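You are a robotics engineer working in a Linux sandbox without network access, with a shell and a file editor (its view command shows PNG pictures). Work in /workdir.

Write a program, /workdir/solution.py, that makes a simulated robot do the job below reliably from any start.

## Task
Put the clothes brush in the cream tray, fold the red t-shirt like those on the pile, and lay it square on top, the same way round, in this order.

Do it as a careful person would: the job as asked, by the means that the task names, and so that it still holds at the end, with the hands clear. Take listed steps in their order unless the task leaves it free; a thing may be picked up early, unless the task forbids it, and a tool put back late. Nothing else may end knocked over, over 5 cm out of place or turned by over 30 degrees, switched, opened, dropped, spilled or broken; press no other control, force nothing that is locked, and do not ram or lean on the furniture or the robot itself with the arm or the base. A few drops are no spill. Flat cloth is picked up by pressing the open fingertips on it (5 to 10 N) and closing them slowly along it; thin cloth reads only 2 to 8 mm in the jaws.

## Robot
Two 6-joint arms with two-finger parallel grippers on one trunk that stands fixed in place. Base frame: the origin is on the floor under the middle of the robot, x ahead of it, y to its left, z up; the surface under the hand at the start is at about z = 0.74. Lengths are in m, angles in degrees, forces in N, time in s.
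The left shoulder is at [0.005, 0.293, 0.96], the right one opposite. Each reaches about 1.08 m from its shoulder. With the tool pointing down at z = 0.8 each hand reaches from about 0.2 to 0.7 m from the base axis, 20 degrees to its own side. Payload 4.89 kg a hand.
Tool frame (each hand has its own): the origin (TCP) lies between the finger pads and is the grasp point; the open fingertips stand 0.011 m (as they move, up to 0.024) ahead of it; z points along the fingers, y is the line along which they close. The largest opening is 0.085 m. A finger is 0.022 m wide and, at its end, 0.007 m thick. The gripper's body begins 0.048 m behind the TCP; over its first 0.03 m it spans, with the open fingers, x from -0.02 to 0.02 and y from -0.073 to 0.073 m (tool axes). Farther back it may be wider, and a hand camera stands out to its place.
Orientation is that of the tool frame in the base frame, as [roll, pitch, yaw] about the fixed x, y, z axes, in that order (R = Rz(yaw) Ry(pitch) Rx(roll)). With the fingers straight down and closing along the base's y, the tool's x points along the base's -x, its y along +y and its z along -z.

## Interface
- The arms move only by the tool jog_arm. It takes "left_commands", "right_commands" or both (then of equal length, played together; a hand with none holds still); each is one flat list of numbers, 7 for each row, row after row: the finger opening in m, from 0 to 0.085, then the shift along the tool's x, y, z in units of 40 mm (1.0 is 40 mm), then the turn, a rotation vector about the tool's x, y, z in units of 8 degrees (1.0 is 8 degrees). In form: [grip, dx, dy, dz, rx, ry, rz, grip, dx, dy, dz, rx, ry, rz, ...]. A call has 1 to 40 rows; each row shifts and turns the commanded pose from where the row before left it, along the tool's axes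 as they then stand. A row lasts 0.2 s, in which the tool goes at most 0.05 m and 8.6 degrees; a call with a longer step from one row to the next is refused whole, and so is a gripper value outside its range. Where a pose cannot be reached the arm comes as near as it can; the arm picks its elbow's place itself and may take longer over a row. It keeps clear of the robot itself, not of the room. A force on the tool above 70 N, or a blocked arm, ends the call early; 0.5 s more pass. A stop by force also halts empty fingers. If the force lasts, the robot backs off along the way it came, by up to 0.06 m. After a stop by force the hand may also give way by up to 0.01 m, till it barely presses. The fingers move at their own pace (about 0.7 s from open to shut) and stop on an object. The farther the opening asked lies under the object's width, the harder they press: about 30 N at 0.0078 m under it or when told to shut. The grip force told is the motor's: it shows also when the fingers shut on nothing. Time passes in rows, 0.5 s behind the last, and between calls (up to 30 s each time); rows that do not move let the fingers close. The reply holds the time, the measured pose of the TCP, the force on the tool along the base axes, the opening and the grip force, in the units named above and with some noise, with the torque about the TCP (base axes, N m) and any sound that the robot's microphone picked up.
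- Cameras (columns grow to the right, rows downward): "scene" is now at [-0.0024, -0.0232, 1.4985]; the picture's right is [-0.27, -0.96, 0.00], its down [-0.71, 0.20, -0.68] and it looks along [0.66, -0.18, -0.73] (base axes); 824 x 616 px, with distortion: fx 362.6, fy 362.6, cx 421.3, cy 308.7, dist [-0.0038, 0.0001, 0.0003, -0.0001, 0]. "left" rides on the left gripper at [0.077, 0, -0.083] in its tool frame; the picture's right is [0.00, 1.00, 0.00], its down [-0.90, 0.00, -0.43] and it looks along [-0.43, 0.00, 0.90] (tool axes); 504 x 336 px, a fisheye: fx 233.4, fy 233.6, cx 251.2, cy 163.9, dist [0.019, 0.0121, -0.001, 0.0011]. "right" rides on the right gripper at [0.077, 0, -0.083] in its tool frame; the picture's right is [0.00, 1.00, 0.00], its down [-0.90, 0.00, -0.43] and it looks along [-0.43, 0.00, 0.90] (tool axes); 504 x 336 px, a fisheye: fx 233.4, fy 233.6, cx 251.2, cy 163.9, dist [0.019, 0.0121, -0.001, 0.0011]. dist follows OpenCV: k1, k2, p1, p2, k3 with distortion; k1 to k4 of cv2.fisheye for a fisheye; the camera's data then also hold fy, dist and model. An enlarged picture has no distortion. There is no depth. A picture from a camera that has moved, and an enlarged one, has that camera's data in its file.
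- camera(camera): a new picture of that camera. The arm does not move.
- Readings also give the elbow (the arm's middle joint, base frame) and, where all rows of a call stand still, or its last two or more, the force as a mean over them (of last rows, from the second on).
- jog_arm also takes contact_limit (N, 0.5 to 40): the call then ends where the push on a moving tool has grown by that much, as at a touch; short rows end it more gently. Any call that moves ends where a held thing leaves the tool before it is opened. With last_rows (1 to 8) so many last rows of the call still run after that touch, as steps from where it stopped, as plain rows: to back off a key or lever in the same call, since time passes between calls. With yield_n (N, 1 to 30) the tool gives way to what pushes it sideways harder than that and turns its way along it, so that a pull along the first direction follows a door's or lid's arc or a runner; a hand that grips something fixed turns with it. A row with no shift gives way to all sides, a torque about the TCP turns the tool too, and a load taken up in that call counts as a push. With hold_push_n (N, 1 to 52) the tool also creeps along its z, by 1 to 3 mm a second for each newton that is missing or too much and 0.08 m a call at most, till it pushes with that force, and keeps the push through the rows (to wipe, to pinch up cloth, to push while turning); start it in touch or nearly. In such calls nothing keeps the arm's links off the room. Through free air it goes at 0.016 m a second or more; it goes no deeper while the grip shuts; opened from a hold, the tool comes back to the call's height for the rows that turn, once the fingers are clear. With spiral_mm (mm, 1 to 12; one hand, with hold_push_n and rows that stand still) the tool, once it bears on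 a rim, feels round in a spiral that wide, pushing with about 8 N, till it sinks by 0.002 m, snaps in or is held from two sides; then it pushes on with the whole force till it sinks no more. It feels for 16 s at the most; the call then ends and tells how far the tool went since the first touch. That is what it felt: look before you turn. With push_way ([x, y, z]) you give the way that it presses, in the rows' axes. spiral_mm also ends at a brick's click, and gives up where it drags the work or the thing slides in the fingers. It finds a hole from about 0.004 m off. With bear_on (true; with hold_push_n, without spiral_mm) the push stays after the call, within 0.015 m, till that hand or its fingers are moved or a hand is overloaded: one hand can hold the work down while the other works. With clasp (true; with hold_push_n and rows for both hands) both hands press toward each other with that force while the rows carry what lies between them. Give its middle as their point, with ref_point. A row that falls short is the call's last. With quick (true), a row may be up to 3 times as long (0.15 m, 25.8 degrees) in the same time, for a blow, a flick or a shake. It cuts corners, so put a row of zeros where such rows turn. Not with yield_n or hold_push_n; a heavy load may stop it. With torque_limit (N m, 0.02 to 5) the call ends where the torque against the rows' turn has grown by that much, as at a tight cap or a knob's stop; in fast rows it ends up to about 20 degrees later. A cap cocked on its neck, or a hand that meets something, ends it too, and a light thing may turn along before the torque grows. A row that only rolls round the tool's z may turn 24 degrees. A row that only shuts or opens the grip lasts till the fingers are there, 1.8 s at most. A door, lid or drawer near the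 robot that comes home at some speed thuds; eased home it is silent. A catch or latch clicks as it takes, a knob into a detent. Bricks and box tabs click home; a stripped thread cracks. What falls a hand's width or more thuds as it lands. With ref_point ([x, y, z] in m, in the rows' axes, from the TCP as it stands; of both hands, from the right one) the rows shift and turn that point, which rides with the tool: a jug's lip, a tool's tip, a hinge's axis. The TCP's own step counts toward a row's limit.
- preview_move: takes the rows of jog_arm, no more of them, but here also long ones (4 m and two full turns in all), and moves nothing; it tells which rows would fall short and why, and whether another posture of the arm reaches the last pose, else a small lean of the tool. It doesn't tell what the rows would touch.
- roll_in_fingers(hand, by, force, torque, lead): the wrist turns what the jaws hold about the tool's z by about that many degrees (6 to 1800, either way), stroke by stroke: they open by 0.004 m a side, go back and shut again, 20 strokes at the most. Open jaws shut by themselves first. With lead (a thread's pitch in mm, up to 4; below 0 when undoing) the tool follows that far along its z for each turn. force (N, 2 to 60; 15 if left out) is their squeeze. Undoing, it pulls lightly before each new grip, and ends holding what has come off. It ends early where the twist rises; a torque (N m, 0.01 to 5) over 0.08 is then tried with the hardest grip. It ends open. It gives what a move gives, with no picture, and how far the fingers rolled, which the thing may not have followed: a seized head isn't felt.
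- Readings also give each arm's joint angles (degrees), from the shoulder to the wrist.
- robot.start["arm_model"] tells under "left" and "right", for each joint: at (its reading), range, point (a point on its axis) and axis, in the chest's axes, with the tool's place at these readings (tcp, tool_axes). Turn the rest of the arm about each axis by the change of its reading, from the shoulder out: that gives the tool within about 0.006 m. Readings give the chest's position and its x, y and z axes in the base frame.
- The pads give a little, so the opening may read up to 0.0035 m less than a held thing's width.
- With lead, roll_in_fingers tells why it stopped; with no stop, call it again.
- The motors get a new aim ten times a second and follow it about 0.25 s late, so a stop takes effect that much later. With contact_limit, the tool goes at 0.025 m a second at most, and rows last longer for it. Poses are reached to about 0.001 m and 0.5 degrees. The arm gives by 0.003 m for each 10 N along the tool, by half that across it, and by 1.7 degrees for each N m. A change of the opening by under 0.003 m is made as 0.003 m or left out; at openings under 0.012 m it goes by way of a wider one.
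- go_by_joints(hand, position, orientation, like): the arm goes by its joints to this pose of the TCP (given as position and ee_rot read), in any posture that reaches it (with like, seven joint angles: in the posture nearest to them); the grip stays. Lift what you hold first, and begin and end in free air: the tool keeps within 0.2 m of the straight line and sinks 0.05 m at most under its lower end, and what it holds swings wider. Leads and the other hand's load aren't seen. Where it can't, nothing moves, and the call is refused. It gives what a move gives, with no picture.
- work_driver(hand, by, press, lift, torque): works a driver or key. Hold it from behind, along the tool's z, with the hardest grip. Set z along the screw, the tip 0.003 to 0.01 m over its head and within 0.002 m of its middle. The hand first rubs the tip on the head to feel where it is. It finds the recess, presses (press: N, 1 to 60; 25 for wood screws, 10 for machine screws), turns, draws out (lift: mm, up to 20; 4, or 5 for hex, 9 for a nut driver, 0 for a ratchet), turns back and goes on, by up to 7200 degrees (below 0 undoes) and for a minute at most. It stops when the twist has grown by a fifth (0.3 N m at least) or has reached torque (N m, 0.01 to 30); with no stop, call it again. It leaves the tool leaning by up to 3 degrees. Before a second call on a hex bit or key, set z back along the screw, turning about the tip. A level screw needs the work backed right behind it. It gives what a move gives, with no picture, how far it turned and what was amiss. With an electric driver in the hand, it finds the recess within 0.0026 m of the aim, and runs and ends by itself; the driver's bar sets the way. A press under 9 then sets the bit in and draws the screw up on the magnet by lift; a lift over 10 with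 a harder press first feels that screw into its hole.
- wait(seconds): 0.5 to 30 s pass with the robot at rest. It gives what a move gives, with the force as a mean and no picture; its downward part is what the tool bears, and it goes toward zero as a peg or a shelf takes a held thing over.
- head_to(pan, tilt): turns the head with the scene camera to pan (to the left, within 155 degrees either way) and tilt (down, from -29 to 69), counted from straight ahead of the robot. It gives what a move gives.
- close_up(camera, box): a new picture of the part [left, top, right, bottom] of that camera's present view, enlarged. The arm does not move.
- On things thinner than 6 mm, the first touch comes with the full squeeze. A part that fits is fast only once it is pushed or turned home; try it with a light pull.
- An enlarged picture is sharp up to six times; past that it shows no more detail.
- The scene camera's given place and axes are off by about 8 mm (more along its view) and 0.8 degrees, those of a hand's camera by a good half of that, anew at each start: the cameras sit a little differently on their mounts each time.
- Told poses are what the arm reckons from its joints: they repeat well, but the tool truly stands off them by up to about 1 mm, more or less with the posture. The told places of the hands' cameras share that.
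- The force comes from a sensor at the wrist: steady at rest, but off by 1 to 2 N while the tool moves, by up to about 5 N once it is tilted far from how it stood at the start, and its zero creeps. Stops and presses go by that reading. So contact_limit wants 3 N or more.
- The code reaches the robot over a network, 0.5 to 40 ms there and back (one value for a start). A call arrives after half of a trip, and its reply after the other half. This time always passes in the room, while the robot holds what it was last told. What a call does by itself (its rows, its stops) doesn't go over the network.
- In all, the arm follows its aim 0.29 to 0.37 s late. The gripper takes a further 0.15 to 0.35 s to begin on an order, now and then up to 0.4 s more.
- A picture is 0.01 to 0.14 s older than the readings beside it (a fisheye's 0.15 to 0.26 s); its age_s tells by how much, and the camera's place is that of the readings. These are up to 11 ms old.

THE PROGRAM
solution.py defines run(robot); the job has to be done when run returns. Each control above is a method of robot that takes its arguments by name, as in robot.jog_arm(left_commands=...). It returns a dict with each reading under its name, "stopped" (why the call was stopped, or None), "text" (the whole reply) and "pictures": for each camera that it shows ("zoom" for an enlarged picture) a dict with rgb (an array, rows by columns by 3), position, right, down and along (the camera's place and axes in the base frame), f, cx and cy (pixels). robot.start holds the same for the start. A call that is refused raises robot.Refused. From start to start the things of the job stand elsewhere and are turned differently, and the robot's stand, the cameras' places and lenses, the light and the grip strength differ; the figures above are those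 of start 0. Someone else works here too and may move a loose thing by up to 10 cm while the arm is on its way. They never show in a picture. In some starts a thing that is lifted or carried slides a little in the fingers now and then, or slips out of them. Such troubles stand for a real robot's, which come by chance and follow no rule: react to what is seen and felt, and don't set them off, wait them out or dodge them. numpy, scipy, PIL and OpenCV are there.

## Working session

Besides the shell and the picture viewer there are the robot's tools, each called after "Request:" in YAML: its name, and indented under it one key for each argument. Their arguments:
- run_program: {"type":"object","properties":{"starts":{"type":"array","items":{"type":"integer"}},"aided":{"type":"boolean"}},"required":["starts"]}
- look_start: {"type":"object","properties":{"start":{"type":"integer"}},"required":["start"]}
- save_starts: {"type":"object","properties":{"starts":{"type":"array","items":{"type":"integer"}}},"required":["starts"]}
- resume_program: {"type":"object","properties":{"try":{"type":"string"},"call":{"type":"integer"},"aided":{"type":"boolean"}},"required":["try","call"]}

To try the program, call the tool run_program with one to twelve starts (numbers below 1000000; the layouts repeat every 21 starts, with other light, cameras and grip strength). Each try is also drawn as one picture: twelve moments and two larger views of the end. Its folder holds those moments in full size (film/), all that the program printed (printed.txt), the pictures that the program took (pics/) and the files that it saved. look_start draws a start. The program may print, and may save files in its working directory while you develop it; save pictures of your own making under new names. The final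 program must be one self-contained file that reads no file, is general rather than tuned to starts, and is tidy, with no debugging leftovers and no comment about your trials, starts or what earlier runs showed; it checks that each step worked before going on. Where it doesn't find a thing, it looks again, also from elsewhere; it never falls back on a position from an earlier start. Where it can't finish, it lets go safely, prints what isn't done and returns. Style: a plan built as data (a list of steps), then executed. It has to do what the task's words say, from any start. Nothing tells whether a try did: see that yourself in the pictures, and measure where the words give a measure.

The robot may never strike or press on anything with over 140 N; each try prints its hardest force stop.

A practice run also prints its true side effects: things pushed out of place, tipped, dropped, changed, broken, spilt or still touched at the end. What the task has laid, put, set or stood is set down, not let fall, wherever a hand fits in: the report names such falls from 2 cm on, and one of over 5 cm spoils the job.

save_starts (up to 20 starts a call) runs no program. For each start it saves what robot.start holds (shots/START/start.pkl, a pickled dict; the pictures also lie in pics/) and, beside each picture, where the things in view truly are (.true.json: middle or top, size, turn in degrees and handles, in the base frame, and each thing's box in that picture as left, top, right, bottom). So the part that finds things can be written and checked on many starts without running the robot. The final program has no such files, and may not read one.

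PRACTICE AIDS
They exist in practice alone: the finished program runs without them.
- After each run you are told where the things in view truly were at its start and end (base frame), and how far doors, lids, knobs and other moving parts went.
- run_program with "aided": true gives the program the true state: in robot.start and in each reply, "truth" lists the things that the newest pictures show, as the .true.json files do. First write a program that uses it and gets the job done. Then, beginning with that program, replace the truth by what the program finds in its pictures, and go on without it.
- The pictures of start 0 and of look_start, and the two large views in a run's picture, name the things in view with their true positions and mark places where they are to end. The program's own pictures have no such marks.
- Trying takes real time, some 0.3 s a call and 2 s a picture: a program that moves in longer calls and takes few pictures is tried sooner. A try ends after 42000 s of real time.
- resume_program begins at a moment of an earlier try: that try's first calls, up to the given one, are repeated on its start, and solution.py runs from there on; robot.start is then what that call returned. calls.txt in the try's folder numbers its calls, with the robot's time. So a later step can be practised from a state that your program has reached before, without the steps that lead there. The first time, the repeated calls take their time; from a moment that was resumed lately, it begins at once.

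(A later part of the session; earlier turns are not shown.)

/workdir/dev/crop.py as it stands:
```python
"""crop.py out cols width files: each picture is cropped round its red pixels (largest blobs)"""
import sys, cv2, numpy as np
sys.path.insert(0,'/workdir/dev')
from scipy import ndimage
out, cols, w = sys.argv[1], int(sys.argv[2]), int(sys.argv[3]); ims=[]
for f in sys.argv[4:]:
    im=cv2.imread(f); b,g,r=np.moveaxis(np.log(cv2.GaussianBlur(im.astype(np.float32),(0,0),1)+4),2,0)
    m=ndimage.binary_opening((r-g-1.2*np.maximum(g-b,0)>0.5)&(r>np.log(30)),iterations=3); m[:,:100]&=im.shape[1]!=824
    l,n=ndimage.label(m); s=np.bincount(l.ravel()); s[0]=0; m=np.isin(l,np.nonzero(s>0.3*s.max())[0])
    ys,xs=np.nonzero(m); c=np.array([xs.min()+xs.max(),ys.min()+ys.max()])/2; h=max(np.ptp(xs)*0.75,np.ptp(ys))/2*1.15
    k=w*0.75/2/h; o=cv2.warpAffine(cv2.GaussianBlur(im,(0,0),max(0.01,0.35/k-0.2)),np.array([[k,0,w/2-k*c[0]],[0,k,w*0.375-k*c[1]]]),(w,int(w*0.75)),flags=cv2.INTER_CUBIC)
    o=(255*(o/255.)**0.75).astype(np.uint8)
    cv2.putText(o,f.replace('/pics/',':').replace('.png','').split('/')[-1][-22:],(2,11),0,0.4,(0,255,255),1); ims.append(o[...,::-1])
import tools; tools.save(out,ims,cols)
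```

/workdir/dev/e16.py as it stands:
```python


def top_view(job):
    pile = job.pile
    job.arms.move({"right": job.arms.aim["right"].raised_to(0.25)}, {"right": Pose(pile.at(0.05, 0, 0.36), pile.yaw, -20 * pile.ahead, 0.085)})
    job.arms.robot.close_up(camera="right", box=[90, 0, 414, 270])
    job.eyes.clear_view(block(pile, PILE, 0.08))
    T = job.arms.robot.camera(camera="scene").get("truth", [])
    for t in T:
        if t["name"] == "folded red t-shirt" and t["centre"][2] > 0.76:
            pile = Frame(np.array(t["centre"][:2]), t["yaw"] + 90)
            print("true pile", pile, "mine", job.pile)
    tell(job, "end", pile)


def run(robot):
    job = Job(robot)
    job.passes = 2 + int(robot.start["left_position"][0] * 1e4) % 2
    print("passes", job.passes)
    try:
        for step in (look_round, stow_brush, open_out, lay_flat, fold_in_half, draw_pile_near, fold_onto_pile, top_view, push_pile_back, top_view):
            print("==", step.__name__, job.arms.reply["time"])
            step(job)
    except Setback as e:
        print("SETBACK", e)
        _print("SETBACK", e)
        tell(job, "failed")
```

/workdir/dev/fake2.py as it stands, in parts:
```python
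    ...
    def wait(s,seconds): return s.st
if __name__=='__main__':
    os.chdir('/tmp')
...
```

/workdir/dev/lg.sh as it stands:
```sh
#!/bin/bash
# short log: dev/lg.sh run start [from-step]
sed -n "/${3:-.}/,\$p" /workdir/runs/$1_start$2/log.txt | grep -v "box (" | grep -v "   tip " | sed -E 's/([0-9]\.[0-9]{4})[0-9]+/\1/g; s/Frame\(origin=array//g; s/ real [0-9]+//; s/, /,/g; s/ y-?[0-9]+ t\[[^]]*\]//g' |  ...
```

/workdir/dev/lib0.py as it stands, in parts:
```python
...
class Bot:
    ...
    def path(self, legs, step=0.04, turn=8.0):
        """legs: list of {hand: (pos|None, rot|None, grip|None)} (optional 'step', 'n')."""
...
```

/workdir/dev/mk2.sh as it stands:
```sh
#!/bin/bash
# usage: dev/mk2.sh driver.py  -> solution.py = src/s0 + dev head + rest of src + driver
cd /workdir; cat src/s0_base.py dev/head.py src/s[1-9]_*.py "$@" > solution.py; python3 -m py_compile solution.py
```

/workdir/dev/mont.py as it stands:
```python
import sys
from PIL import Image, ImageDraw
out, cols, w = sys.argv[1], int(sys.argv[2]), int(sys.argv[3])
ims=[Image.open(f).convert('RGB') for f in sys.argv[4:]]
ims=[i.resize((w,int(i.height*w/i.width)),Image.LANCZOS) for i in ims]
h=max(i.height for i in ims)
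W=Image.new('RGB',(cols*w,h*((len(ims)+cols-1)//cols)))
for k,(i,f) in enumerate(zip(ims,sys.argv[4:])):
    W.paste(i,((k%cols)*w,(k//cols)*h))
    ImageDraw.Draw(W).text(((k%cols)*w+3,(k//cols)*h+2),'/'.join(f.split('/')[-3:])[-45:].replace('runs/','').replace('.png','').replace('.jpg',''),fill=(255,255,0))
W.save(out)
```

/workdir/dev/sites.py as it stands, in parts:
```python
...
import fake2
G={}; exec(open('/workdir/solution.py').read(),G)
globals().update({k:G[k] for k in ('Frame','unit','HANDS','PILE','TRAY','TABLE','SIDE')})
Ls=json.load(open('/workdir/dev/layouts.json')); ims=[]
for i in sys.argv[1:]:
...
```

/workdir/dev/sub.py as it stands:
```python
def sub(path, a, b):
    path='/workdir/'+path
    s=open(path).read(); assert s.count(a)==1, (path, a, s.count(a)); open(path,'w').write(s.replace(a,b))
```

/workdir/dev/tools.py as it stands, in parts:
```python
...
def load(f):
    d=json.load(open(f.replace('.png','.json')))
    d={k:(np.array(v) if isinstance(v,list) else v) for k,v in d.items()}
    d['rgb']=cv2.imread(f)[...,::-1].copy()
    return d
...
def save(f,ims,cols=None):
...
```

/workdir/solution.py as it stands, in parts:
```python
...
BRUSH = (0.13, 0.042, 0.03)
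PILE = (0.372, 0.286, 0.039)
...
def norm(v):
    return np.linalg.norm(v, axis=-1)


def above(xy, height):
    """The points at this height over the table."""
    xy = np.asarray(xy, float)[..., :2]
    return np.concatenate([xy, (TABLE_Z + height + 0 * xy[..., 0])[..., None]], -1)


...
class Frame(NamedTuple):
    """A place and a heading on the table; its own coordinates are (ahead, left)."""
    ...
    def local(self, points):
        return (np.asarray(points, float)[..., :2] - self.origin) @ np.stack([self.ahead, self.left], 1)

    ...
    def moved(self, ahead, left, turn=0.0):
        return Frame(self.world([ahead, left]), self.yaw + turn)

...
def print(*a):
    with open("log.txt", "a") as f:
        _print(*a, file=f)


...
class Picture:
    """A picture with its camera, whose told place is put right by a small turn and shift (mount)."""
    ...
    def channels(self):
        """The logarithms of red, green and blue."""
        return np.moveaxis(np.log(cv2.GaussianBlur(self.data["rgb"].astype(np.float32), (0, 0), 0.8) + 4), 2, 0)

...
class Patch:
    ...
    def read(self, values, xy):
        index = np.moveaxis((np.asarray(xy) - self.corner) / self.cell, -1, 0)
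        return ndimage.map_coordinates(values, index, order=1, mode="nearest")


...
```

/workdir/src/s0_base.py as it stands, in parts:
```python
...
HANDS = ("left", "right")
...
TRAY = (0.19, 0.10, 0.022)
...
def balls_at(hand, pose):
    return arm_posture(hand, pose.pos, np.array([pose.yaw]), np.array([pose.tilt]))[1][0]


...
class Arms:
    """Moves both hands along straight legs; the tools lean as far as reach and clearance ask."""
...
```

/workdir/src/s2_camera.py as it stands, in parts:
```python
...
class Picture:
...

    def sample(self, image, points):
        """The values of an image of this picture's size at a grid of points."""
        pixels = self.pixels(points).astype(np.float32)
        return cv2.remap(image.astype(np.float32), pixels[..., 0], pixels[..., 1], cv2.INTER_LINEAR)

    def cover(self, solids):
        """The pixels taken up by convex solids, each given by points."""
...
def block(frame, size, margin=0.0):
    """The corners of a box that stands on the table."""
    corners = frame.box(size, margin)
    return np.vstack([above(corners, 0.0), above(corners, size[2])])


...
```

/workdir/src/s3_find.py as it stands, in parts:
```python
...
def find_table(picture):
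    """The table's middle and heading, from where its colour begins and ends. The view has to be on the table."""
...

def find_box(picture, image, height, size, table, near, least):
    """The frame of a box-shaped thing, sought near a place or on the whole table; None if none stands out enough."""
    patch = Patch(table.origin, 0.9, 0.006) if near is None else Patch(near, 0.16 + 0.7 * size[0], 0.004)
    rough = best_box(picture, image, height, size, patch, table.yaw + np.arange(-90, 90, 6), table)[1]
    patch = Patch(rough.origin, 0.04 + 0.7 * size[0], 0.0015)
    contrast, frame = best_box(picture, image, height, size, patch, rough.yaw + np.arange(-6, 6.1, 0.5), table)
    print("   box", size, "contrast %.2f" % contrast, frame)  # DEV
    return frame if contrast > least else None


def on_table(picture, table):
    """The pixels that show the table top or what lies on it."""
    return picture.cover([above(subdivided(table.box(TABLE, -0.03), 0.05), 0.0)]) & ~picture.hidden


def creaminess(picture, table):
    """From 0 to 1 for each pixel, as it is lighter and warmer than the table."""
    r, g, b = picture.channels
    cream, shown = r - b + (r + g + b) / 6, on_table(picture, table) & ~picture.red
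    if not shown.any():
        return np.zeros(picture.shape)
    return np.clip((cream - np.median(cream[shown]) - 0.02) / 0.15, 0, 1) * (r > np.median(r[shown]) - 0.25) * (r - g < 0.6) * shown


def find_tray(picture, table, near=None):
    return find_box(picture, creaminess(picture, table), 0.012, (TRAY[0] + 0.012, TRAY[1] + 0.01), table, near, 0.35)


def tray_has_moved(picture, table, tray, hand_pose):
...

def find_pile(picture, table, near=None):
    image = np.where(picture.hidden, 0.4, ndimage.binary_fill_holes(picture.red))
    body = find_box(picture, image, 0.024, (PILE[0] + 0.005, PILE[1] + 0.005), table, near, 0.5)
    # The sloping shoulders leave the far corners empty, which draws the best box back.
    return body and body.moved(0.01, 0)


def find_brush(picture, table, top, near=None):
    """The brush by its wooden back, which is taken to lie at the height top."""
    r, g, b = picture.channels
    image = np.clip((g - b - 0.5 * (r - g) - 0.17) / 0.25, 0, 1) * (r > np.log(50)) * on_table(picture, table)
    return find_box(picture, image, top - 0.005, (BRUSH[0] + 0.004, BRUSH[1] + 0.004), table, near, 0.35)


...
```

View /tmp/m.png

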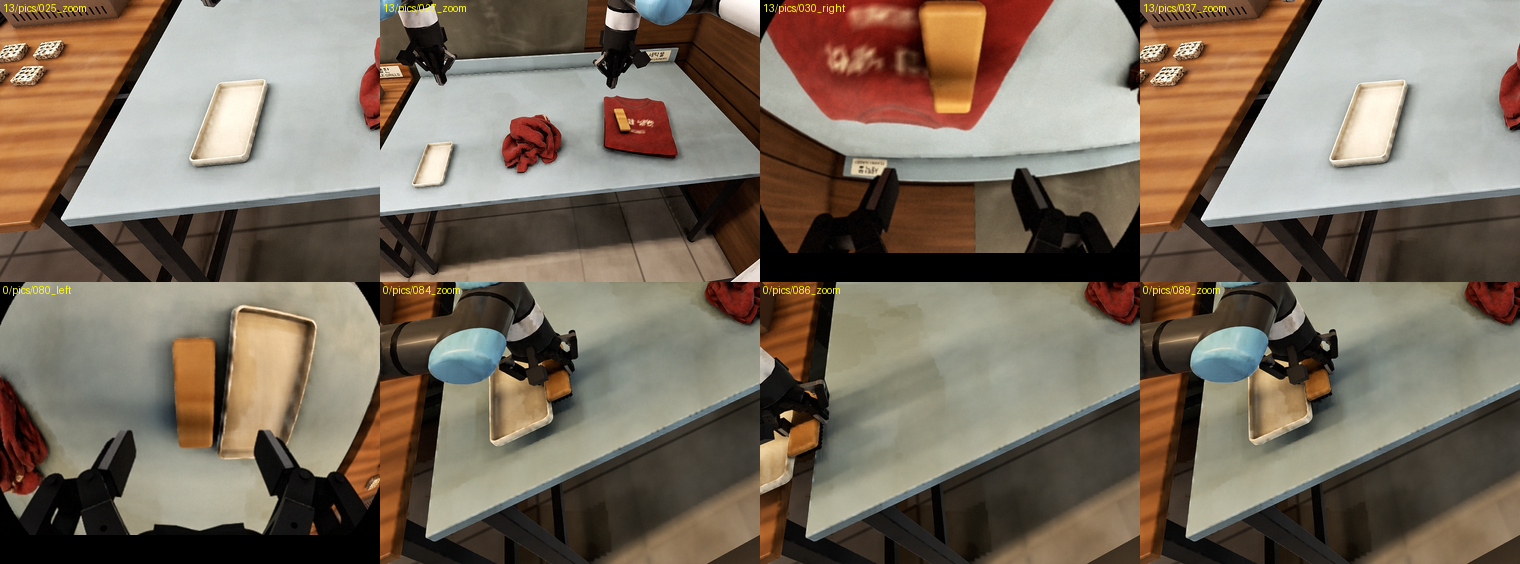

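```bash
cd /workdir && dev/lg.sh 021 0 open_out | sed -E 's/\| l .*//' | cut -c1-210 | grep -v "^top\|^ 0\.\|^==" ; grep "box (0.37" runs/021_start0/log.txt | tail -4 | cut -c20-110;  dev/lg.sh 021 8 open_out | sed -E 's/\| l .*//' | cut -c1-200; python3 dev/crop.py /tmp/m.png 4 380 $(ls data/021/8/pics/*.png | tail -6 | head -4) data/021/0/pics/{238,248,257,287}_zoom.png
```

```text
   site 4 ([ 0.578,-0.123]),yaw=-57.5)
hang 0.596 t 198.0 
     truth [[0.671,-0.423,0.801],[0.758,-0.365,0.914],[0.736,-0.335,0.741],[0.533,-0.172,0.741],[0.606,-0.203,0.757]] 0.14 1.143 
pinch {'left': (-44,0,'z -0.0013',5.3,0.0043,29.7)} 207.4
   site 9 ([ 0.59 ,-0.047]),yaw=62.5)
hang 0.616 t 220.2 
     truth [[0.631,-0.07,0.765],[0.605,-0.209,0.742],[0.606,-0.133,0.741],[0.718,0.202,1.144],[0.65,0.146,0.802]] 0.19 1.164 
pinch {'right': (75,0,'z 0.0010',7.8,0.0059,14.6)} 226.3
   site 4 ([ 0.578,-0.123]),yaw=-57.5)
hang 0.672 t 239.8 
     truth [[0.7,-0.326,0.865],[0.709,-0.371,1.155],[0.596,-0.284,0.741],[0.67,-0.043,0.75],[0.554,-0.157,0.771]] 0.17 1.219 
pinch {'left': (-73,0,'z -0.0007',4.6,0.0043,30.2)} 246.9
   site 18 ([ 0.53,-0.05]),yaw=1.25)
taut 0.664 T 2.6 254.2
diag hold t 254.2 
     truth [[0.475,-0.146,1.012],[0.462,-0.375,1.211],[0.498,-0.161,0.775],[0.461,0.281,1.272],[0.495,0.17,0.952]] 0.12 1.285 
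diag laid t 265.1 
     truth [[0.782,-0.136,0.759],[0.977,-0.34,0.742],[0.554,-0.165,0.741],[1.007,0.304,0.754],[0.72,0.176,0.742]] 0.64 0.777 
   fit 0.027 shift -0.092 [0.523 0.337] [ 0.024 -0.117] [[0.1123,0.3208],[0.4826,-0.0038]] seen [0.079 0.175 0.365 0.438 0.421 0.4   0.37  0.338 0.257 0.16 ]
sleeves {'left': (array([0.96 ,0.245]),-99.6742),'right': (array([ 0.6  ,-0.052]),-16.0631)}
   site 26 ([ 0.468,-0.008]),yaw=1.25)
pinch {'left': (-90,10,'z 0.0002',5.2,0.0043,29.9),'right': (-16,0,'z -0.0001',4.4,0.0043,7.2)} 273.3
taut 0.480 T 4.1 279.5
sleeve hold t 279.5 
     truth [[0.375,0.234,0.863],[0.421,-0.177,0.821],[0.355,-0.231,1.275],[0.318,0.253,1.311],[0.321,-0.013,1.326]] 0.15 1.391 
flat laid t 292.7 
     truth [[0.619,0.25,0.742],[0.599,-0.2,0.746],[1.015,-0.219,0.764],[1.036,0.301,0.745],[1.011,-0.005,0.746]] 0.74 0.782 
   squared ([0.581,0.036]),yaw=-7.7241) edge [ 0.009  0.001 -0.001 -0.002 -0.001 -0.001  0.     0.001  0.002  0.005] sides [[0.219,0.219,0.221,0.229,0.234,0.241],[0.224,0.227,0.225,0.222,0.219,0.214]]
print 104 [[0.4047,0.4134,0.4213],[-0.0031,0.0255,0.0520]]
   site 38 ([ 0.485,-0.052]),yaw=1.25)
pinch {'left': (-98,0,'z 0.0000',5.8,0.0041,9.8),'right': (82,0,'z 0.0000',6.5,0.0051,5.1)} 299.6
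half hold w 0.409 T -1.3 t 302.5 
     truth [[0.892,0.166,0.823],[0.922,-0.269,0.839],[0.969,-0.294,0.901],[0.917,0.199,0.947],[0.954,-0.026,0.796]] 0.12 1.152 
halved t 312.6 
     truth [[0.763,0.158,0.741],[0.754,-0.267,0.742],[0.742,-0.325,0.756],[0.668,0.185,0.752],[0.852,-0.034,0.742]] 0.48 0.781 
   squared ([ 0.504,-0.048]),yaw=-1.7225) edge [ 0.003 -0.001  0.     0.     0.001  0.     0.001  0.    -0.002 -0.008] sides [[0.23,0.23,0.233],[0.232,0.23,0.231]]
print 673 [[0.1050,0.1615,0.1848],[-0.0598,0.0031,0.0751]]
push right 0.389 -85.5 10.0 cost 21
drawn t 332.1 
     truth [[0.761,0.165,0.742],[0.735,-0.151,0.756],[0.731,-0.181,0.757],[0.671,0.193,0.752],[0.861,-0.018,0.742]] 0.39 0.804 
pinch {'left': (-2,0,'z 0.0021',7.1,0.0065,12.5),'right': (-2,10,'z 0.0011',5.1,0.0049,29.9)} 341.0
side hold w 0.265 T -0.2 t 346.0 
     truth [[0.793,-0.114,1.224],[0.735,-0.054,0.935],[0.753,-0.138,0.858],[0.674,-0.083,1.124],[0.857,-0.125,1.22]] 0.1 1.332 
turn t 350.2 
     truth [[0.101,-0.155,0.264],[0.027,-0.008,0.05],[0.032,0.031,0.041],[-0.015,-0.125,0.163],[0.166,-0.158,0.255]] 0.16 1.118 [[0.022,0.04],[-0.118,-0.026],[-0.165,-0.185],[0.177,-0.176]]
laid t 354.9 
     truth [[0.113,0.041,0.041],[0.025,-0.002,0.045],[0.032,0.032,0.04],[-0.007,-0.049,0.053],[0.167,0.027,0.041]] 0.3 0.837 [[0.161,0.132],[-0.173,0.127],[-0.159,-0.145],[0.144,-0.132]]
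true pile ([ 0.708,-0.323]),yaw=7.0) mine ([ 0.707,-0.332]),yaw=7.5)
end t 362.7 
     truth [[0.111,0.033,0.041],[0.024,-0.011,0.045],[0.03,0.024,0.04],[-0.008,-0.057,0.053],[0.165,0.018,0.041]] 0.3 0.836 [[0.159,0.128],[-0.171,0.126],[-0.159,-0.156],[0.143,-0.14]]
push right -0.384 93.0 30.0 cost 4
STOPPED 373.1 stopped in row 40 (right hand): the held thing left the tool; the commanded pose is now the measured one ['stopped in row 40 (right hand): the held thing left the tool; the commanded pose is now t
push right 0.063 -177.5 30.0 cost 4
push right -0.034 -88.0 30.0 cost 1
push right -0.019 -88.5 30.0 cost 1
SETBACK the pile does not slide to its place
failed t 411.1 
     truth [[0.881,-0.684,0.781],[0.796,-0.731,0.785],[0.801,-0.697,0.78],[0.766,-0.779,0.792],[0.937,-0.699,0.781]] 0.3 0.835 
1) contrast 0.68 Frame(origin=array([ 0.708, -0.329]), yaw=3.0)
1) contrast 0.59 Frame(origin=array([ 0.676, -0.727]), yaw=-87.5)
1) contrast 0.59 Frame(origin=array([ 0.771, -0.676]), yaw=2.0)
1) contrast 0.59 Frame(origin=array([ 0.77 , -0.692]), yaw=1.5)
== open_out 50.9
   site 7 ([0.56 ,0.023]),yaw=-56.0)
hang 0.396 t 72.5 
     truth [[0.528,-0.125,0.743],[0.7,-0.204,0.741],[0.575,-0.034,0.742],[0.453,0.055,0.741],[0.66,0.02,0.746]] 0.25 0.957 
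pinch {'left': (-64,0,'z 0.0001',5.1,0.0043,26.8)} 79.2
   site 7 ([0.576,0.009]),yaw=64.0)
hang 0.664 t 93.8 
     truth [[0.599,0.115,0.741],[0.585,-0.041,0.742],[0.622,0.13,0.743],[0.657,0.282,1.108],[0.656,0.283,0.983]] 0.17 1.214 
pinch {'right': (50,0,'z 0.0010',9.6,0.0079,21.6)} 101.3
   site 7 ([0.56 ,0.023]),yaw=-56.0)
hang 0.672 t 113.7 
     truth [[0.711,-0.274,0.963],[0.72,-0.212,1.176],[0.718,-0.103,0.741],[0.51,0.003,0.741],[0.654,0.031,0.742]] 0.18 1.219 
pinch {'left': (-70,0,'z 0.0010',4.6,0.0053,7.9)} 119.7
   site 26 ([0.572,0.069]),yaw=2.0)
taut 0.648 T 3.0 126.4
diag hold t 126.4 
     truth [[0.526,-0.132,1.047],[0.529,-0.255,1.235],[0.557,0.064,0.838],[0.485,0.379,1.131],[0.507,0.35,1.071]] 0.12 1.279 
diag laid t 136.9 
     truth [[0.877,-0.123,0.743],[1.081,-0.239,0.755],[0.671,0.064,0.742],[0.94,0.401,0.755],[0.889,0.365,0.742]] 0.55 0.782 
   fit 0.033 shift -0.132 [ 0.594 -0.243] [0.024 0.083] [[-0.4282,0.0812],[0.0057,0.3216]] seen [0.022 0.128 0.148 0.252 0.37  0.347 0.312 0.273 0.228 0.133]
sleeves {'left': (array([1.087,0.385]),-151.0187),'right': (array([0.732,0.155]),-26.3204)}
== lay_flat 136.9
   site 23 ([0.454,0.045]),yaw=2.0)
pinch {'left': (29,40,'z -0.0034',5.0,0.0053,26.3),'right': (-26,10,'z -0.0007',6.1,0.0036,26.8)} 146.6
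taut 0.426 T 3.8 153.2
sleeve hold t 153.2 
     truth [[0.365,0.108,0.896],[0.366,-0.092,0.822],[0.337,-0.166,1.287],[0.279,0.135,1.387],[0.283,0.069,1.354]] 0.13 1.433 
flat laid t 164.7 
     truth [[0.683,0.11,0.742],[0.559,-0.149,0.752],[1.007,-0.141,0.764],[1.0,0.148,0.776],[0.966,0.088,0.746]] 0.59 0.787 
   squared ([0.548,0.049]),yaw=-4.9019) edge [ 0.018  0.002 -0.001 -0.005 -0.006 -0.007 -0.004  0.003  0.052  0.169] sides [[0.136,0.168,0.1750,0.186,0.199,0.212],[0.199,0.193,0.19,0.184,0.177,0.169]]
SETBACK the shirt's near edge is not straight
failed t 164.7 
     truth [[0.683,0.11,0.742],[0.559,-0.149,0.752],[1.007,-0.141,0.764],[1.0,0.148,0.776],[0.966,0.088,0.746]] 0.59 0.787 
```

View /tmp/m.png

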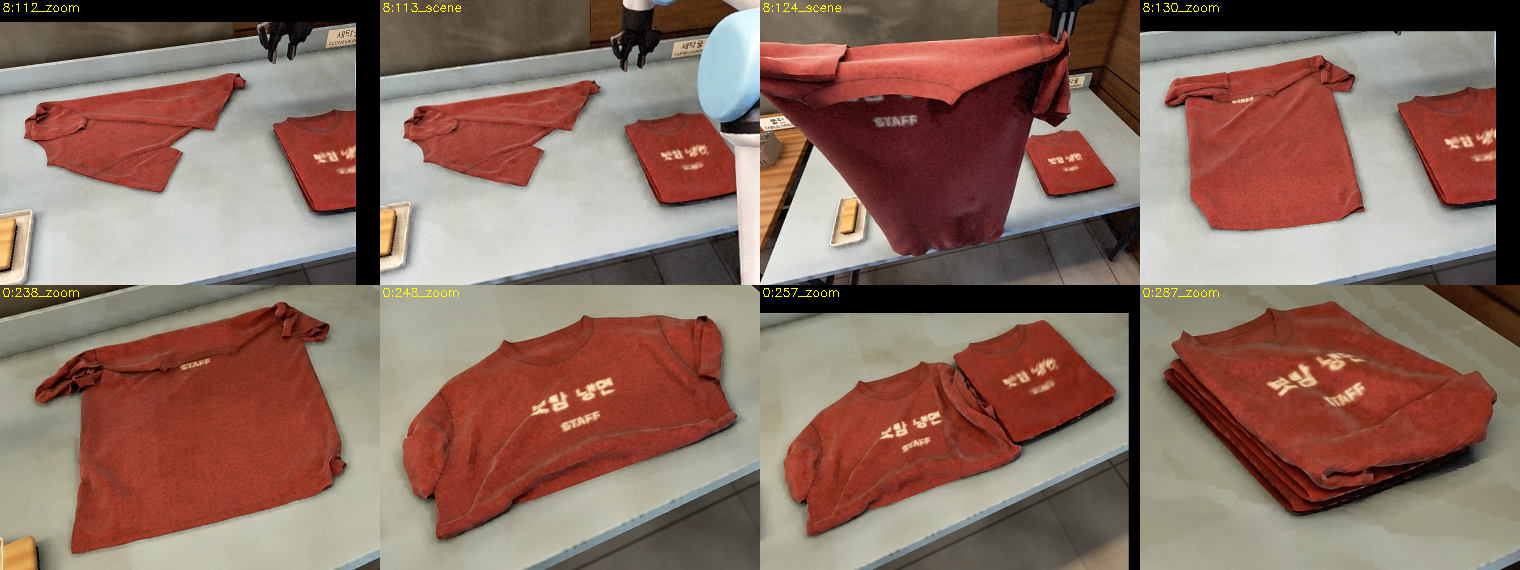

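```bash
cd /workdir/data/021 && ls 8/pics | grep png | tail -16 | tr '\n' ' '; python3 ../../dev/mont.py /tmp/m.png 6 255 8/pics/{063,067,077,081,093,097}_zoom.png 0/pics/{175,180,194,198,207,210}_zoom.png 19/pics/{064,067,077,081,091,095}_zoom.png 2>&1 | tail -1; ls 0/pics | grep "^\(1[6-9]\|2[01]\).*png" | tr '\n' ' '
```

```text
064_zoom.png 066_scene.png 067_zoom.png 080_zoom.png 082_scene.png 083_zoom.png 093_zoom.png 096_scene.png 097_zoom.png 106_scene.png 112_zoom.png 113_scene.png 124_scene.png 130_zoom.png 131_scene.png 132_scene.png FileNotFoundError: [Errno 2] No such file or directory: '8/pics/063_zoom.png'
160_zoom.png 163_zoom.png 169_zoom.png 170_zoom.png 174_scene.png 175_zoom.png 180_zoom.png 182_scene.png 183_zoom.png 194_zoom.png 197_scene.png 198_zoom.png 207_zoom.png 209_scene.png 210_zoom.png 219_scene.png 
```

```bash
cd /workdir/data/021 && cat > /workdir/dev/fit.py <<'E'
"""fit.py out cols w h files: pictures shrunk into w x h cells"""
import sys, cv2, numpy as np
sys.path.insert(0,'/workdir/dev'); import tools
out, cols, w, h = sys.argv[1], *map(int,sys.argv[2:5]); ims=[]
for f in sys.argv[5:]:
    im=cv2.imread(f); k=min(w/im.shape[1],h/im.shape[0]); o=np.zeros((h,w,3),np.uint8); im=cv2.resize(im,None,fx=k,fy=k,interpolation=cv2.INTER_AREA)[:h,:w]
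    o[:im.shape[0],:im.shape[1]]=im; cv2.putText(o,f.replace('/pics/',':').replace('.png','').split('/')[-1][-20:],(2,11),0,0.4,(0,255,255),1); ims.append(o[...,::-1])
tools.save(out,ims,cols)
E
python3 ../../dev/fit.py /tmp/m.png 6 240 240 8/pics/{064,067,080,083,093,097}_zoom.png 0/pics/{180,183,194,198,207,210}_zoom.png 19/pics/{064,067,077,081,091,095}_zoom.png
```

```text
(no output)
```

View /tmp/m.png

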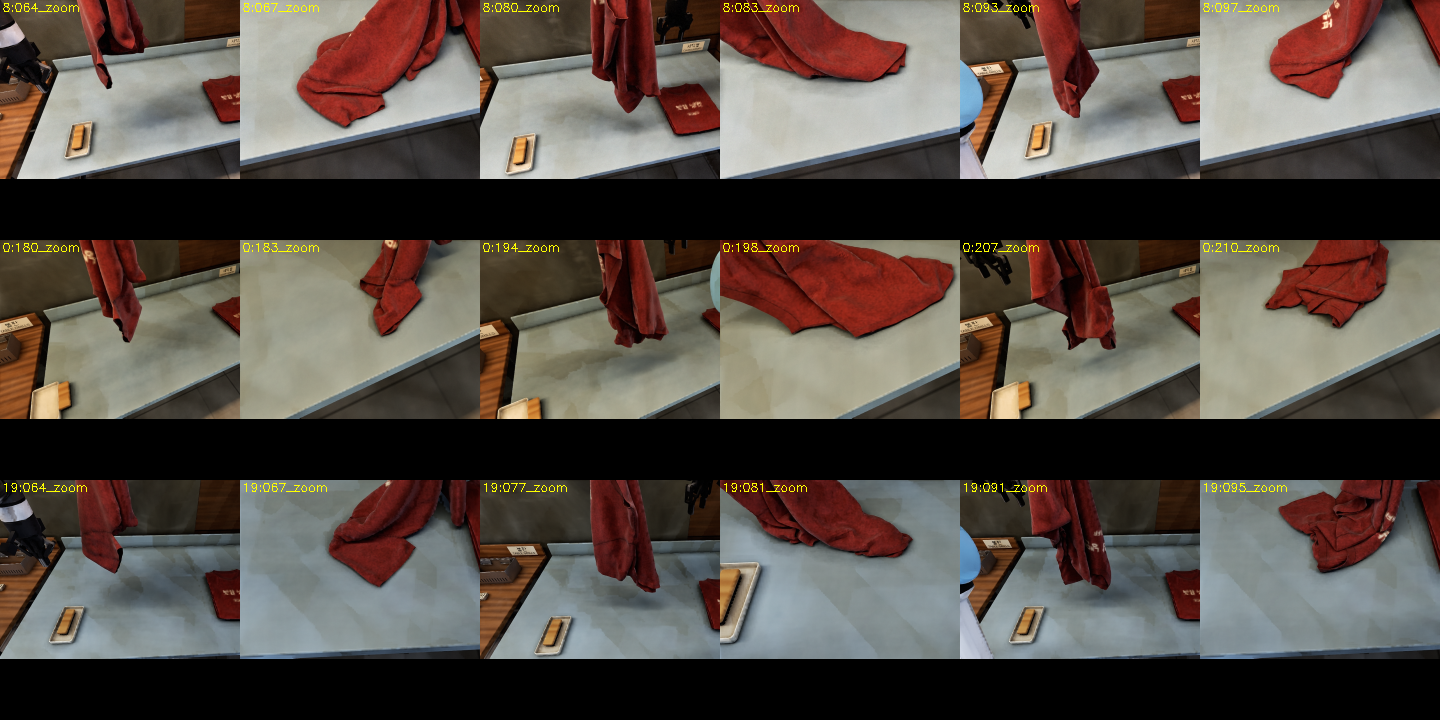

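```bash
cd /workdir && python3 - <<'E'
import sys; sys.path.insert(0,'dev')
from sub import sub
f='src/s3_find.py'
sub(f,'def find_box(picture, image, height, size, table, near, least):','def find_box(picture, image, height, size, table, near, least, turn=90):')
sub(f,'table.yaw + np.arange(-90, 90, 6)','table.yaw + np.arange(-turn, turn, 6)')
sub(f,'''def creaminess(picture, table):''','''def woodiness(picture):
    """From 0 to 1 for each pixel, as it has the colour of the brush's back."""
    r, g, b = picture.channels
    return np.clip((g - b - 0.5 * (r - g) - 0.17) / 0.25, 0, 1) * (r > np.log(50))


def creaminess(picture, table):''')
sub(f,'''* (r > np.median(r[shown]) - 0.25) * (r - g < 0.6) * shown''','''* (r > np.median(r[shown]) - 0.25) * (1 - 0.7 * woodiness(picture)) * shown''')
sub(f,'''def find_pile(picture, table, near=None):''','''def find_pile(picture, table, near=None, top=PILE[2]):''')
sub(f,'''image, 0.024, (PILE[0] + 0.005, PILE[1] + 0.005), table, near, 0.5)''','''image, 0.6 * top, np.add(PILE[:2], 0.8 * top - 0.026), table, near, 0.5, 36)''')
sub(f,'''    """The brush by its wooden back, which is taken to lie at the height top."""
    r, g, b = picture.channels
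    image = np.clip((g - b - 0.5 * (r - g) - 0.17) / 0.25, 0, 1) * (r > np.log(50)) * on_table(picture, table)
    return find_box(picture, image, top - 0.005, (BRUSH[0] + 0.004, BRUSH[1] + 0.004), table, near, 0.35)''',
'''    """The brush by its wooden back at the height top; if it has rolled over, by the wood and the dark bristles beside it."""
    shown, size = on_table(picture, table), np.add(BRUSH[:2], 0.004)
    wood = woodiness(picture) * shown
    upright = find_box(picture, wood, top - 0.005, size, table, near, 0.55)
    if upright is not None:
        return upright
    distance = norm(above(table.origin if near is None else near, top) - picture.position)
    by_wood = ndimage.distance_transform_edt(~ndimage.binary_opening(wood > 0.7)) < 0.03 * picture.data["f"] / distance
    bristles = by_wood & shown & ~picture.red & (picture.channels.max(0) < np.log(60))
    return find_box(picture, np.maximum(wood, bristles), top - 0.008, size, table, near, 0.38)''')
E
cat > dev/t_find.py <<'E'
import sys, os, json, glob, numpy as np
sys.path.insert(0,'/workdir/dev'); os.chdir('/tmp')
import tools
G={}; exec(open('/workdir/solution.py').read(),G); globals().update({k:v for k,v in G.items() if k not in('print',)})
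Ls=json.load(open('/workdir/dev/layouts.json'))
def mount(s):
    l=[l for l in open(f'/workdir/data/021/{s}/log.txt') if l.startswith('mount')][0]; return np.array(eval(l[6:l.index(']')+1]))
def pic(s,n):
    d=tools.load(glob.glob(f'/workdir/data/021/{s}/pics/{n}*.png')[0]); return Picture(d,mount(s) if 'zoom' in n or 'scene' in n else np.zeros(6))
def table(s):
    L=Ls[str(s)]; return Frame(np.zeros(2),L['a']).moved(L['d']+0.4,L['v0']-0.75)
def last(n=1): return [l.split('contrast')[1].split()[0] for l in open('log.txt').read().split('\n')[-n-1:-1]]
if __name__=='__main__':
  for s,n,t in [(0,'276',(0.708,-0.323,7)),(1,'171',(.761,-.302,1)),(1,'175',(.756,-.396,-2)),(19,'167',(.609,-.39,-1)),(19,'170',(.598,-.444,-4)),(2,'138',(.656,-.353,-6)),(0,'287',(.772,-.70,3))]:
    T=Frame(np.array(t[:2]),t[2]); p=pic(s,n+'_zoom')
    print(s,n,*[(top,T.local(f.origin),f.yaw-T.yaw,last()) for top in(0.065,0.075) for f in [find_pile(p,table(s),T.origin,top)]])
  for f in sorted(glob.glob('/workdir/data/021/13/pics/0[34]*png')):
    n=f.split('/')[-1][:-4]; print(n,find_brush(pic(13,n),table(13),0.03),last(2))
  for n in ['073','078','107','111','163','169']: print(n,find_tray(pic(0,n+'_zoom'),table(0)),last())
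  for s,n in [(2,'040'),(2,'042'),(1,'059'),(19,'055')]: print(s,find_tray(pic(s,n+'_zoom'),table(s)),last(),Ls[str(s)]['tray'])
E
sh dev/mk2.sh dev/e16.py; python3 dev/t_find.py | sed 's/array//g; s/Frame(origin=//g'
```

```text
0 276 (0.065, ([-0.003, -0.007]), -0.25, ['0.75']) (0.075, ([-0.008, -0.005]), 0.75, ['0.74'])
1 171 (0.065, ([-0.003, -0.006]), 0.5, ['0.76']) (0.075, ([-0.01 , -0.004]), 1.0, ['0.75'])
1 175 (0.065, ([-0.003, -0.004]), 0.5, ['0.75']) (0.075, ([-0.009, -0.002]), 1.0, ['0.74'])
19 167 (0.065, ([-0.008, -0.003]), -1.5, ['0.78']) (0.075, ([-0.013, -0.001]), -1.0, ['0.76'])
19 170 (0.065, ([-0.009, -0.002]), -2.0, ['0.77']) (0.075, ([-0.014,  0.001]), -1.5, ['0.76'])
2 138 (0.065, ([-0.002, -0.002]), -0.75, ['0.76']) (0.075, ([-0.008,  0.001]), -0.75, ['0.73'])
0 287 (0.065, ([-0.006, -0.001]), -6.75, ['0.65']) (0.075, ([-0.013,  0.002]), -6.25, ['0.65'])
030_right ([ 0.827, -0.395]), yaw=-6.25) ['0.65', '0.63']
037_zoom None ['0.00', '0.00']
040_zoom ([ 0.699, -0.153]), yaw=-2.25) ['0.32', '0.66']
042_zoom ([ 0.715, -0.15 ]), yaw=-4.75) ['0.15', '0.48']
044_zoom ([ 0.692, -0.157]), yaw=-7.75) ['0.32', '0.55']
045_zoom ([ 0.7  , -0.154]), yaw=-0.25) ['0.32', '0.65']
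046_scene ([ 0.702, -0.152]), yaw=-2.75) ['0.36', '0.68']
073 ([0.585, 0.168]), yaw=3.75) ['0.65']
078 ([0.586, 0.171]), yaw=3.75) ['0.63']
107 ([0.585, 0.241]), yaw=5.75) ['0.61']
111 ([0.587, 0.246]), yaw=2.75) ['0.60']
163 None ['0.12']
169 None ['0.28']
2 ([0.581, 0.548]), yaw=-6.75) ['0.38'] [0.577, 0.545, 0.751]
2 None ['0.26'] [0.577, 0.545, 0.751]
1 ([0.696, 0.481]), yaw=-2.5) ['0.47'] [0.69, 0.476, 0.751]
19 ([0.506, 0.412]), yaw=-3.0) ['0.40'] [0.502, 0.41, 0.751]
```

```bash
cd /workdir && python3 - <<'E'
import sys; sys.path.insert(0,'dev')
from sub import sub
f='src/s3_find.py'
sub(f,'''    return find_box(picture, creaminess(picture, table), 0.012, (TRAY[0] + 0.012, TRAY[1] + 0.01), table, near, 0.35)''',
'''    # Closing the image fills in the place of a brush that lies in the tray.
    image = ndimage.grey_closing(creaminess(picture, table), picture.span(0.045, table.origin if near is None else near))
    return find_box(picture, image, 0.012, (TRAY[0] + 0.012, TRAY[1] + 0.01), table, near, 0.35)''')
sub(f,'''    distance = norm(above(table.origin if near is None else near, top) - picture.position)
    by_wood = ndimage.distance_transform_edt(~ndimage.binary_opening(wood > 0.7)) < 0.03 * picture.data["f"] / distance
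''','''    by_wood = ndimage.distance_transform_edt(~ndimage.binary_opening(wood > 0.7)) < picture.span(0.03, table.origin if near is None else near)
''')
sub('src/s2_camera.py','''    def sample(self, image, points):''','''    def span(self, length, xy):
        """About how many pixels this length takes up at a place on the table."""
        return round(length * self.data["f"] / norm(above(xy, 0.0) - self.position))

    def sample(self, image, points):''')
E
cat > dev/t_find2.py <<'E'
from t_find import *
for n in ['073','078','107','111','163','086']: print(n,find_tray(pic(0,n+'_zoom'),table(0)),last())
for s,n in [(2,'040'),(2,'042'),(1,'059'),(19,'055')]: print(s,find_tray(pic(s,n+'_zoom'),table(s)),last(),Ls[str(s)]['tray'])
import pickle
out=[]
for s in range(20):
    st=pickle.load(open(f'/workdir/shots/{s}/start.pkl','rb'))
    class R: start=st
    a=Arms(R); p=Picture(st['pictures']['scene'],np.zeros(6),[balls_at(h,a.aim[h]) for h in HANDS]); T=find_table(p)
    tr={t['name']:t for t in json.load(open(f'/workdir/shots/{s}/pics/000_scene.true.json'))['things']}
    f=find_tray(p,T); c=last()[0]; b=find_brush(p,T,0.069)
    out.append(f"{s}: T{c} {f and round(norm(f.origin-Ls[str(s)]['tray'][:2]),3)} B{last()[0]} {b and 'clothes brush' in tr and round(norm(b.origin-tr['clothes brush']['centre'][:2]),3)}")
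print('; '.join(out))
E
sh dev/mk2.sh dev/e16.py; cd dev; python3 t_find2.py | sed 's/array//g; s/Frame(origin=//g'
```

```text
073 ([0.585, 0.166]), yaw=2.75) ['0.63']
078 ([0.586, 0.168]), yaw=1.75) ['0.62']
107 ([0.586, 0.242]), yaw=4.25) ['0.59']
111 ([0.587, 0.249]), yaw=5.75) ['0.57']
163 None ['0.15']
086 None ['0.24']
2 ([0.581, 0.549]), yaw=-6.75) ['0.51'] [0.577, 0.545, 0.751]
2 ([ 0.633, -0.356]), yaw=-94.25) ['0.39'] [0.577, 0.545, 0.751]
1 ([0.696, 0.482]), yaw=-2.5) ['0.68'] [0.69, 0.476, 0.751]
19 ([0.506, 0.413]), yaw=-3.0) ['0.58'] [0.502, 0.41, 0.751]
0: T0.68 0.017 B0.71 0.026; 1: T0.59 0.01 B0.82 0.007; 2: T0.44 0.01 B0.82 0.016; 3: T0.69 0.025 B0.81 0.015; 4: T0.59 0.025 B0.21 None; 5: T0.40 0.006 B0.82 0.019; 6: T0.47 0.018 B0.72 0.015; 7: T0.45 0.017 B0.00 None; 8: T0.59 0.013 B0.80 0.014; 9: T0.49 0.033 B0.81 0.024; 10: T0.57 0.013 B0.80 0.021; 11: T0.63 0.016 B0.37 None; 12: T0.35 0.744 B0.83 0.005; 13: T0.63 0.018 B0.82 0.024; 14: T0.55 0.018 B0.78 0.03; 15: T0.49 0.017 B0.82 0.004; 16: T0.69 0.017 B0.81 0.029; 17: T0.45 0.01 B0.81 0.001; 18: T0.54 0.01 B0.82 0.009; 19: T0.48 0.147 B0.77 0.018
```

```bash
cd /workdir && python3 - <<'E'
import sys; sys.path.insert(0,'dev')
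from sub import sub
f='src/s3_find.py'
sub(f,'* (1 - 0.7 * woodiness(picture)) * shown','* (r - g < 0.6) * shown')
sub(f,'''def woodiness(picture):
    """From 0 to 1 for each pixel, as it has the colour of the brush's back."""
    r, g, b = picture.channels
    return np.clip((g - b - 0.5 * (r - g) - 0.17) / 0.25, 0, 1) * (r > np.log(50))


''','')
sub(f,'''    wood = woodiness(picture) * shown
''','''    r, g, b = picture.channels
    wood = np.clip((g - b - 0.5 * (r - g) - 0.17) / 0.25, 0, 1) * (r > np.log(50)) * shown
''')
sub(f,'''def find_tray(picture, table, near=None):
    # Closing the image fills in the place of a brush that lies in the tray.
    image = ndimage.grey_closing(creaminess(picture, table), picture.span(0.045, table.origin if near is None else near))
''','''def find_tray(picture, table, near=None, others=()):
    """The tray's frame. others are solids that may cover a part of it."""
    image = np.where(picture.cover(others), 0.45, creaminess(picture, table))
''')
E
cat > dev/t_find2.py <<'E'
from t_find import *
B=lambda x,y,a:[block(Frame(np.array([x,y]),a),BRUSH,0.003)]
for n,b in [('073',(.587,.08,5)),('078',(.587,.08,5)),('107',(.588,.17,5)),('111',(.588,.17,5)),('169',(.592,.308,6)),('170',(.592,.308,6))]: print(n,find_tray(pic(0,n+'_zoom'),table(0),None,B(*b)),last())
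for s,n,b in [(2,'040',(.582,.549,-7)),(1,'059',(.697,.482,-3)),(19,'055',(.508,.415,-3))]: print(s,find_tray(pic(s,n+'_zoom'),table(s),None,B(*b)),last(),Ls[str(s)]['tray'])
E
sh dev/mk2.sh dev/e16.py; cd dev; python3 t_find2.py | sed 's/array//g; s/Frame(origin=//g'
```

```text
073 ([0.585, 0.168]), yaw=2.75) ['0.72']
078 ([0.586, 0.171]), yaw=2.75) ['0.71']
107 ([0.585, 0.241]), yaw=5.75) ['0.68']
111 ([0.587, 0.246]), yaw=2.75) ['0.68']
169 ([0.593, 0.328]), yaw=6.75) ['0.38']
170 ([0.593, 0.328]), yaw=6.75) ['0.38']
2 ([0.581, 0.548]), yaw=-6.75) ['0.47'] [0.577, 0.545, 0.751]
1 ([0.696, 0.481]), yaw=-2.5) ['0.50'] [0.69, 0.476, 0.751]
19 ([0.506, 0.412]), yaw=-3.0) ['0.48'] [0.502, 0.41, 0.751]
```

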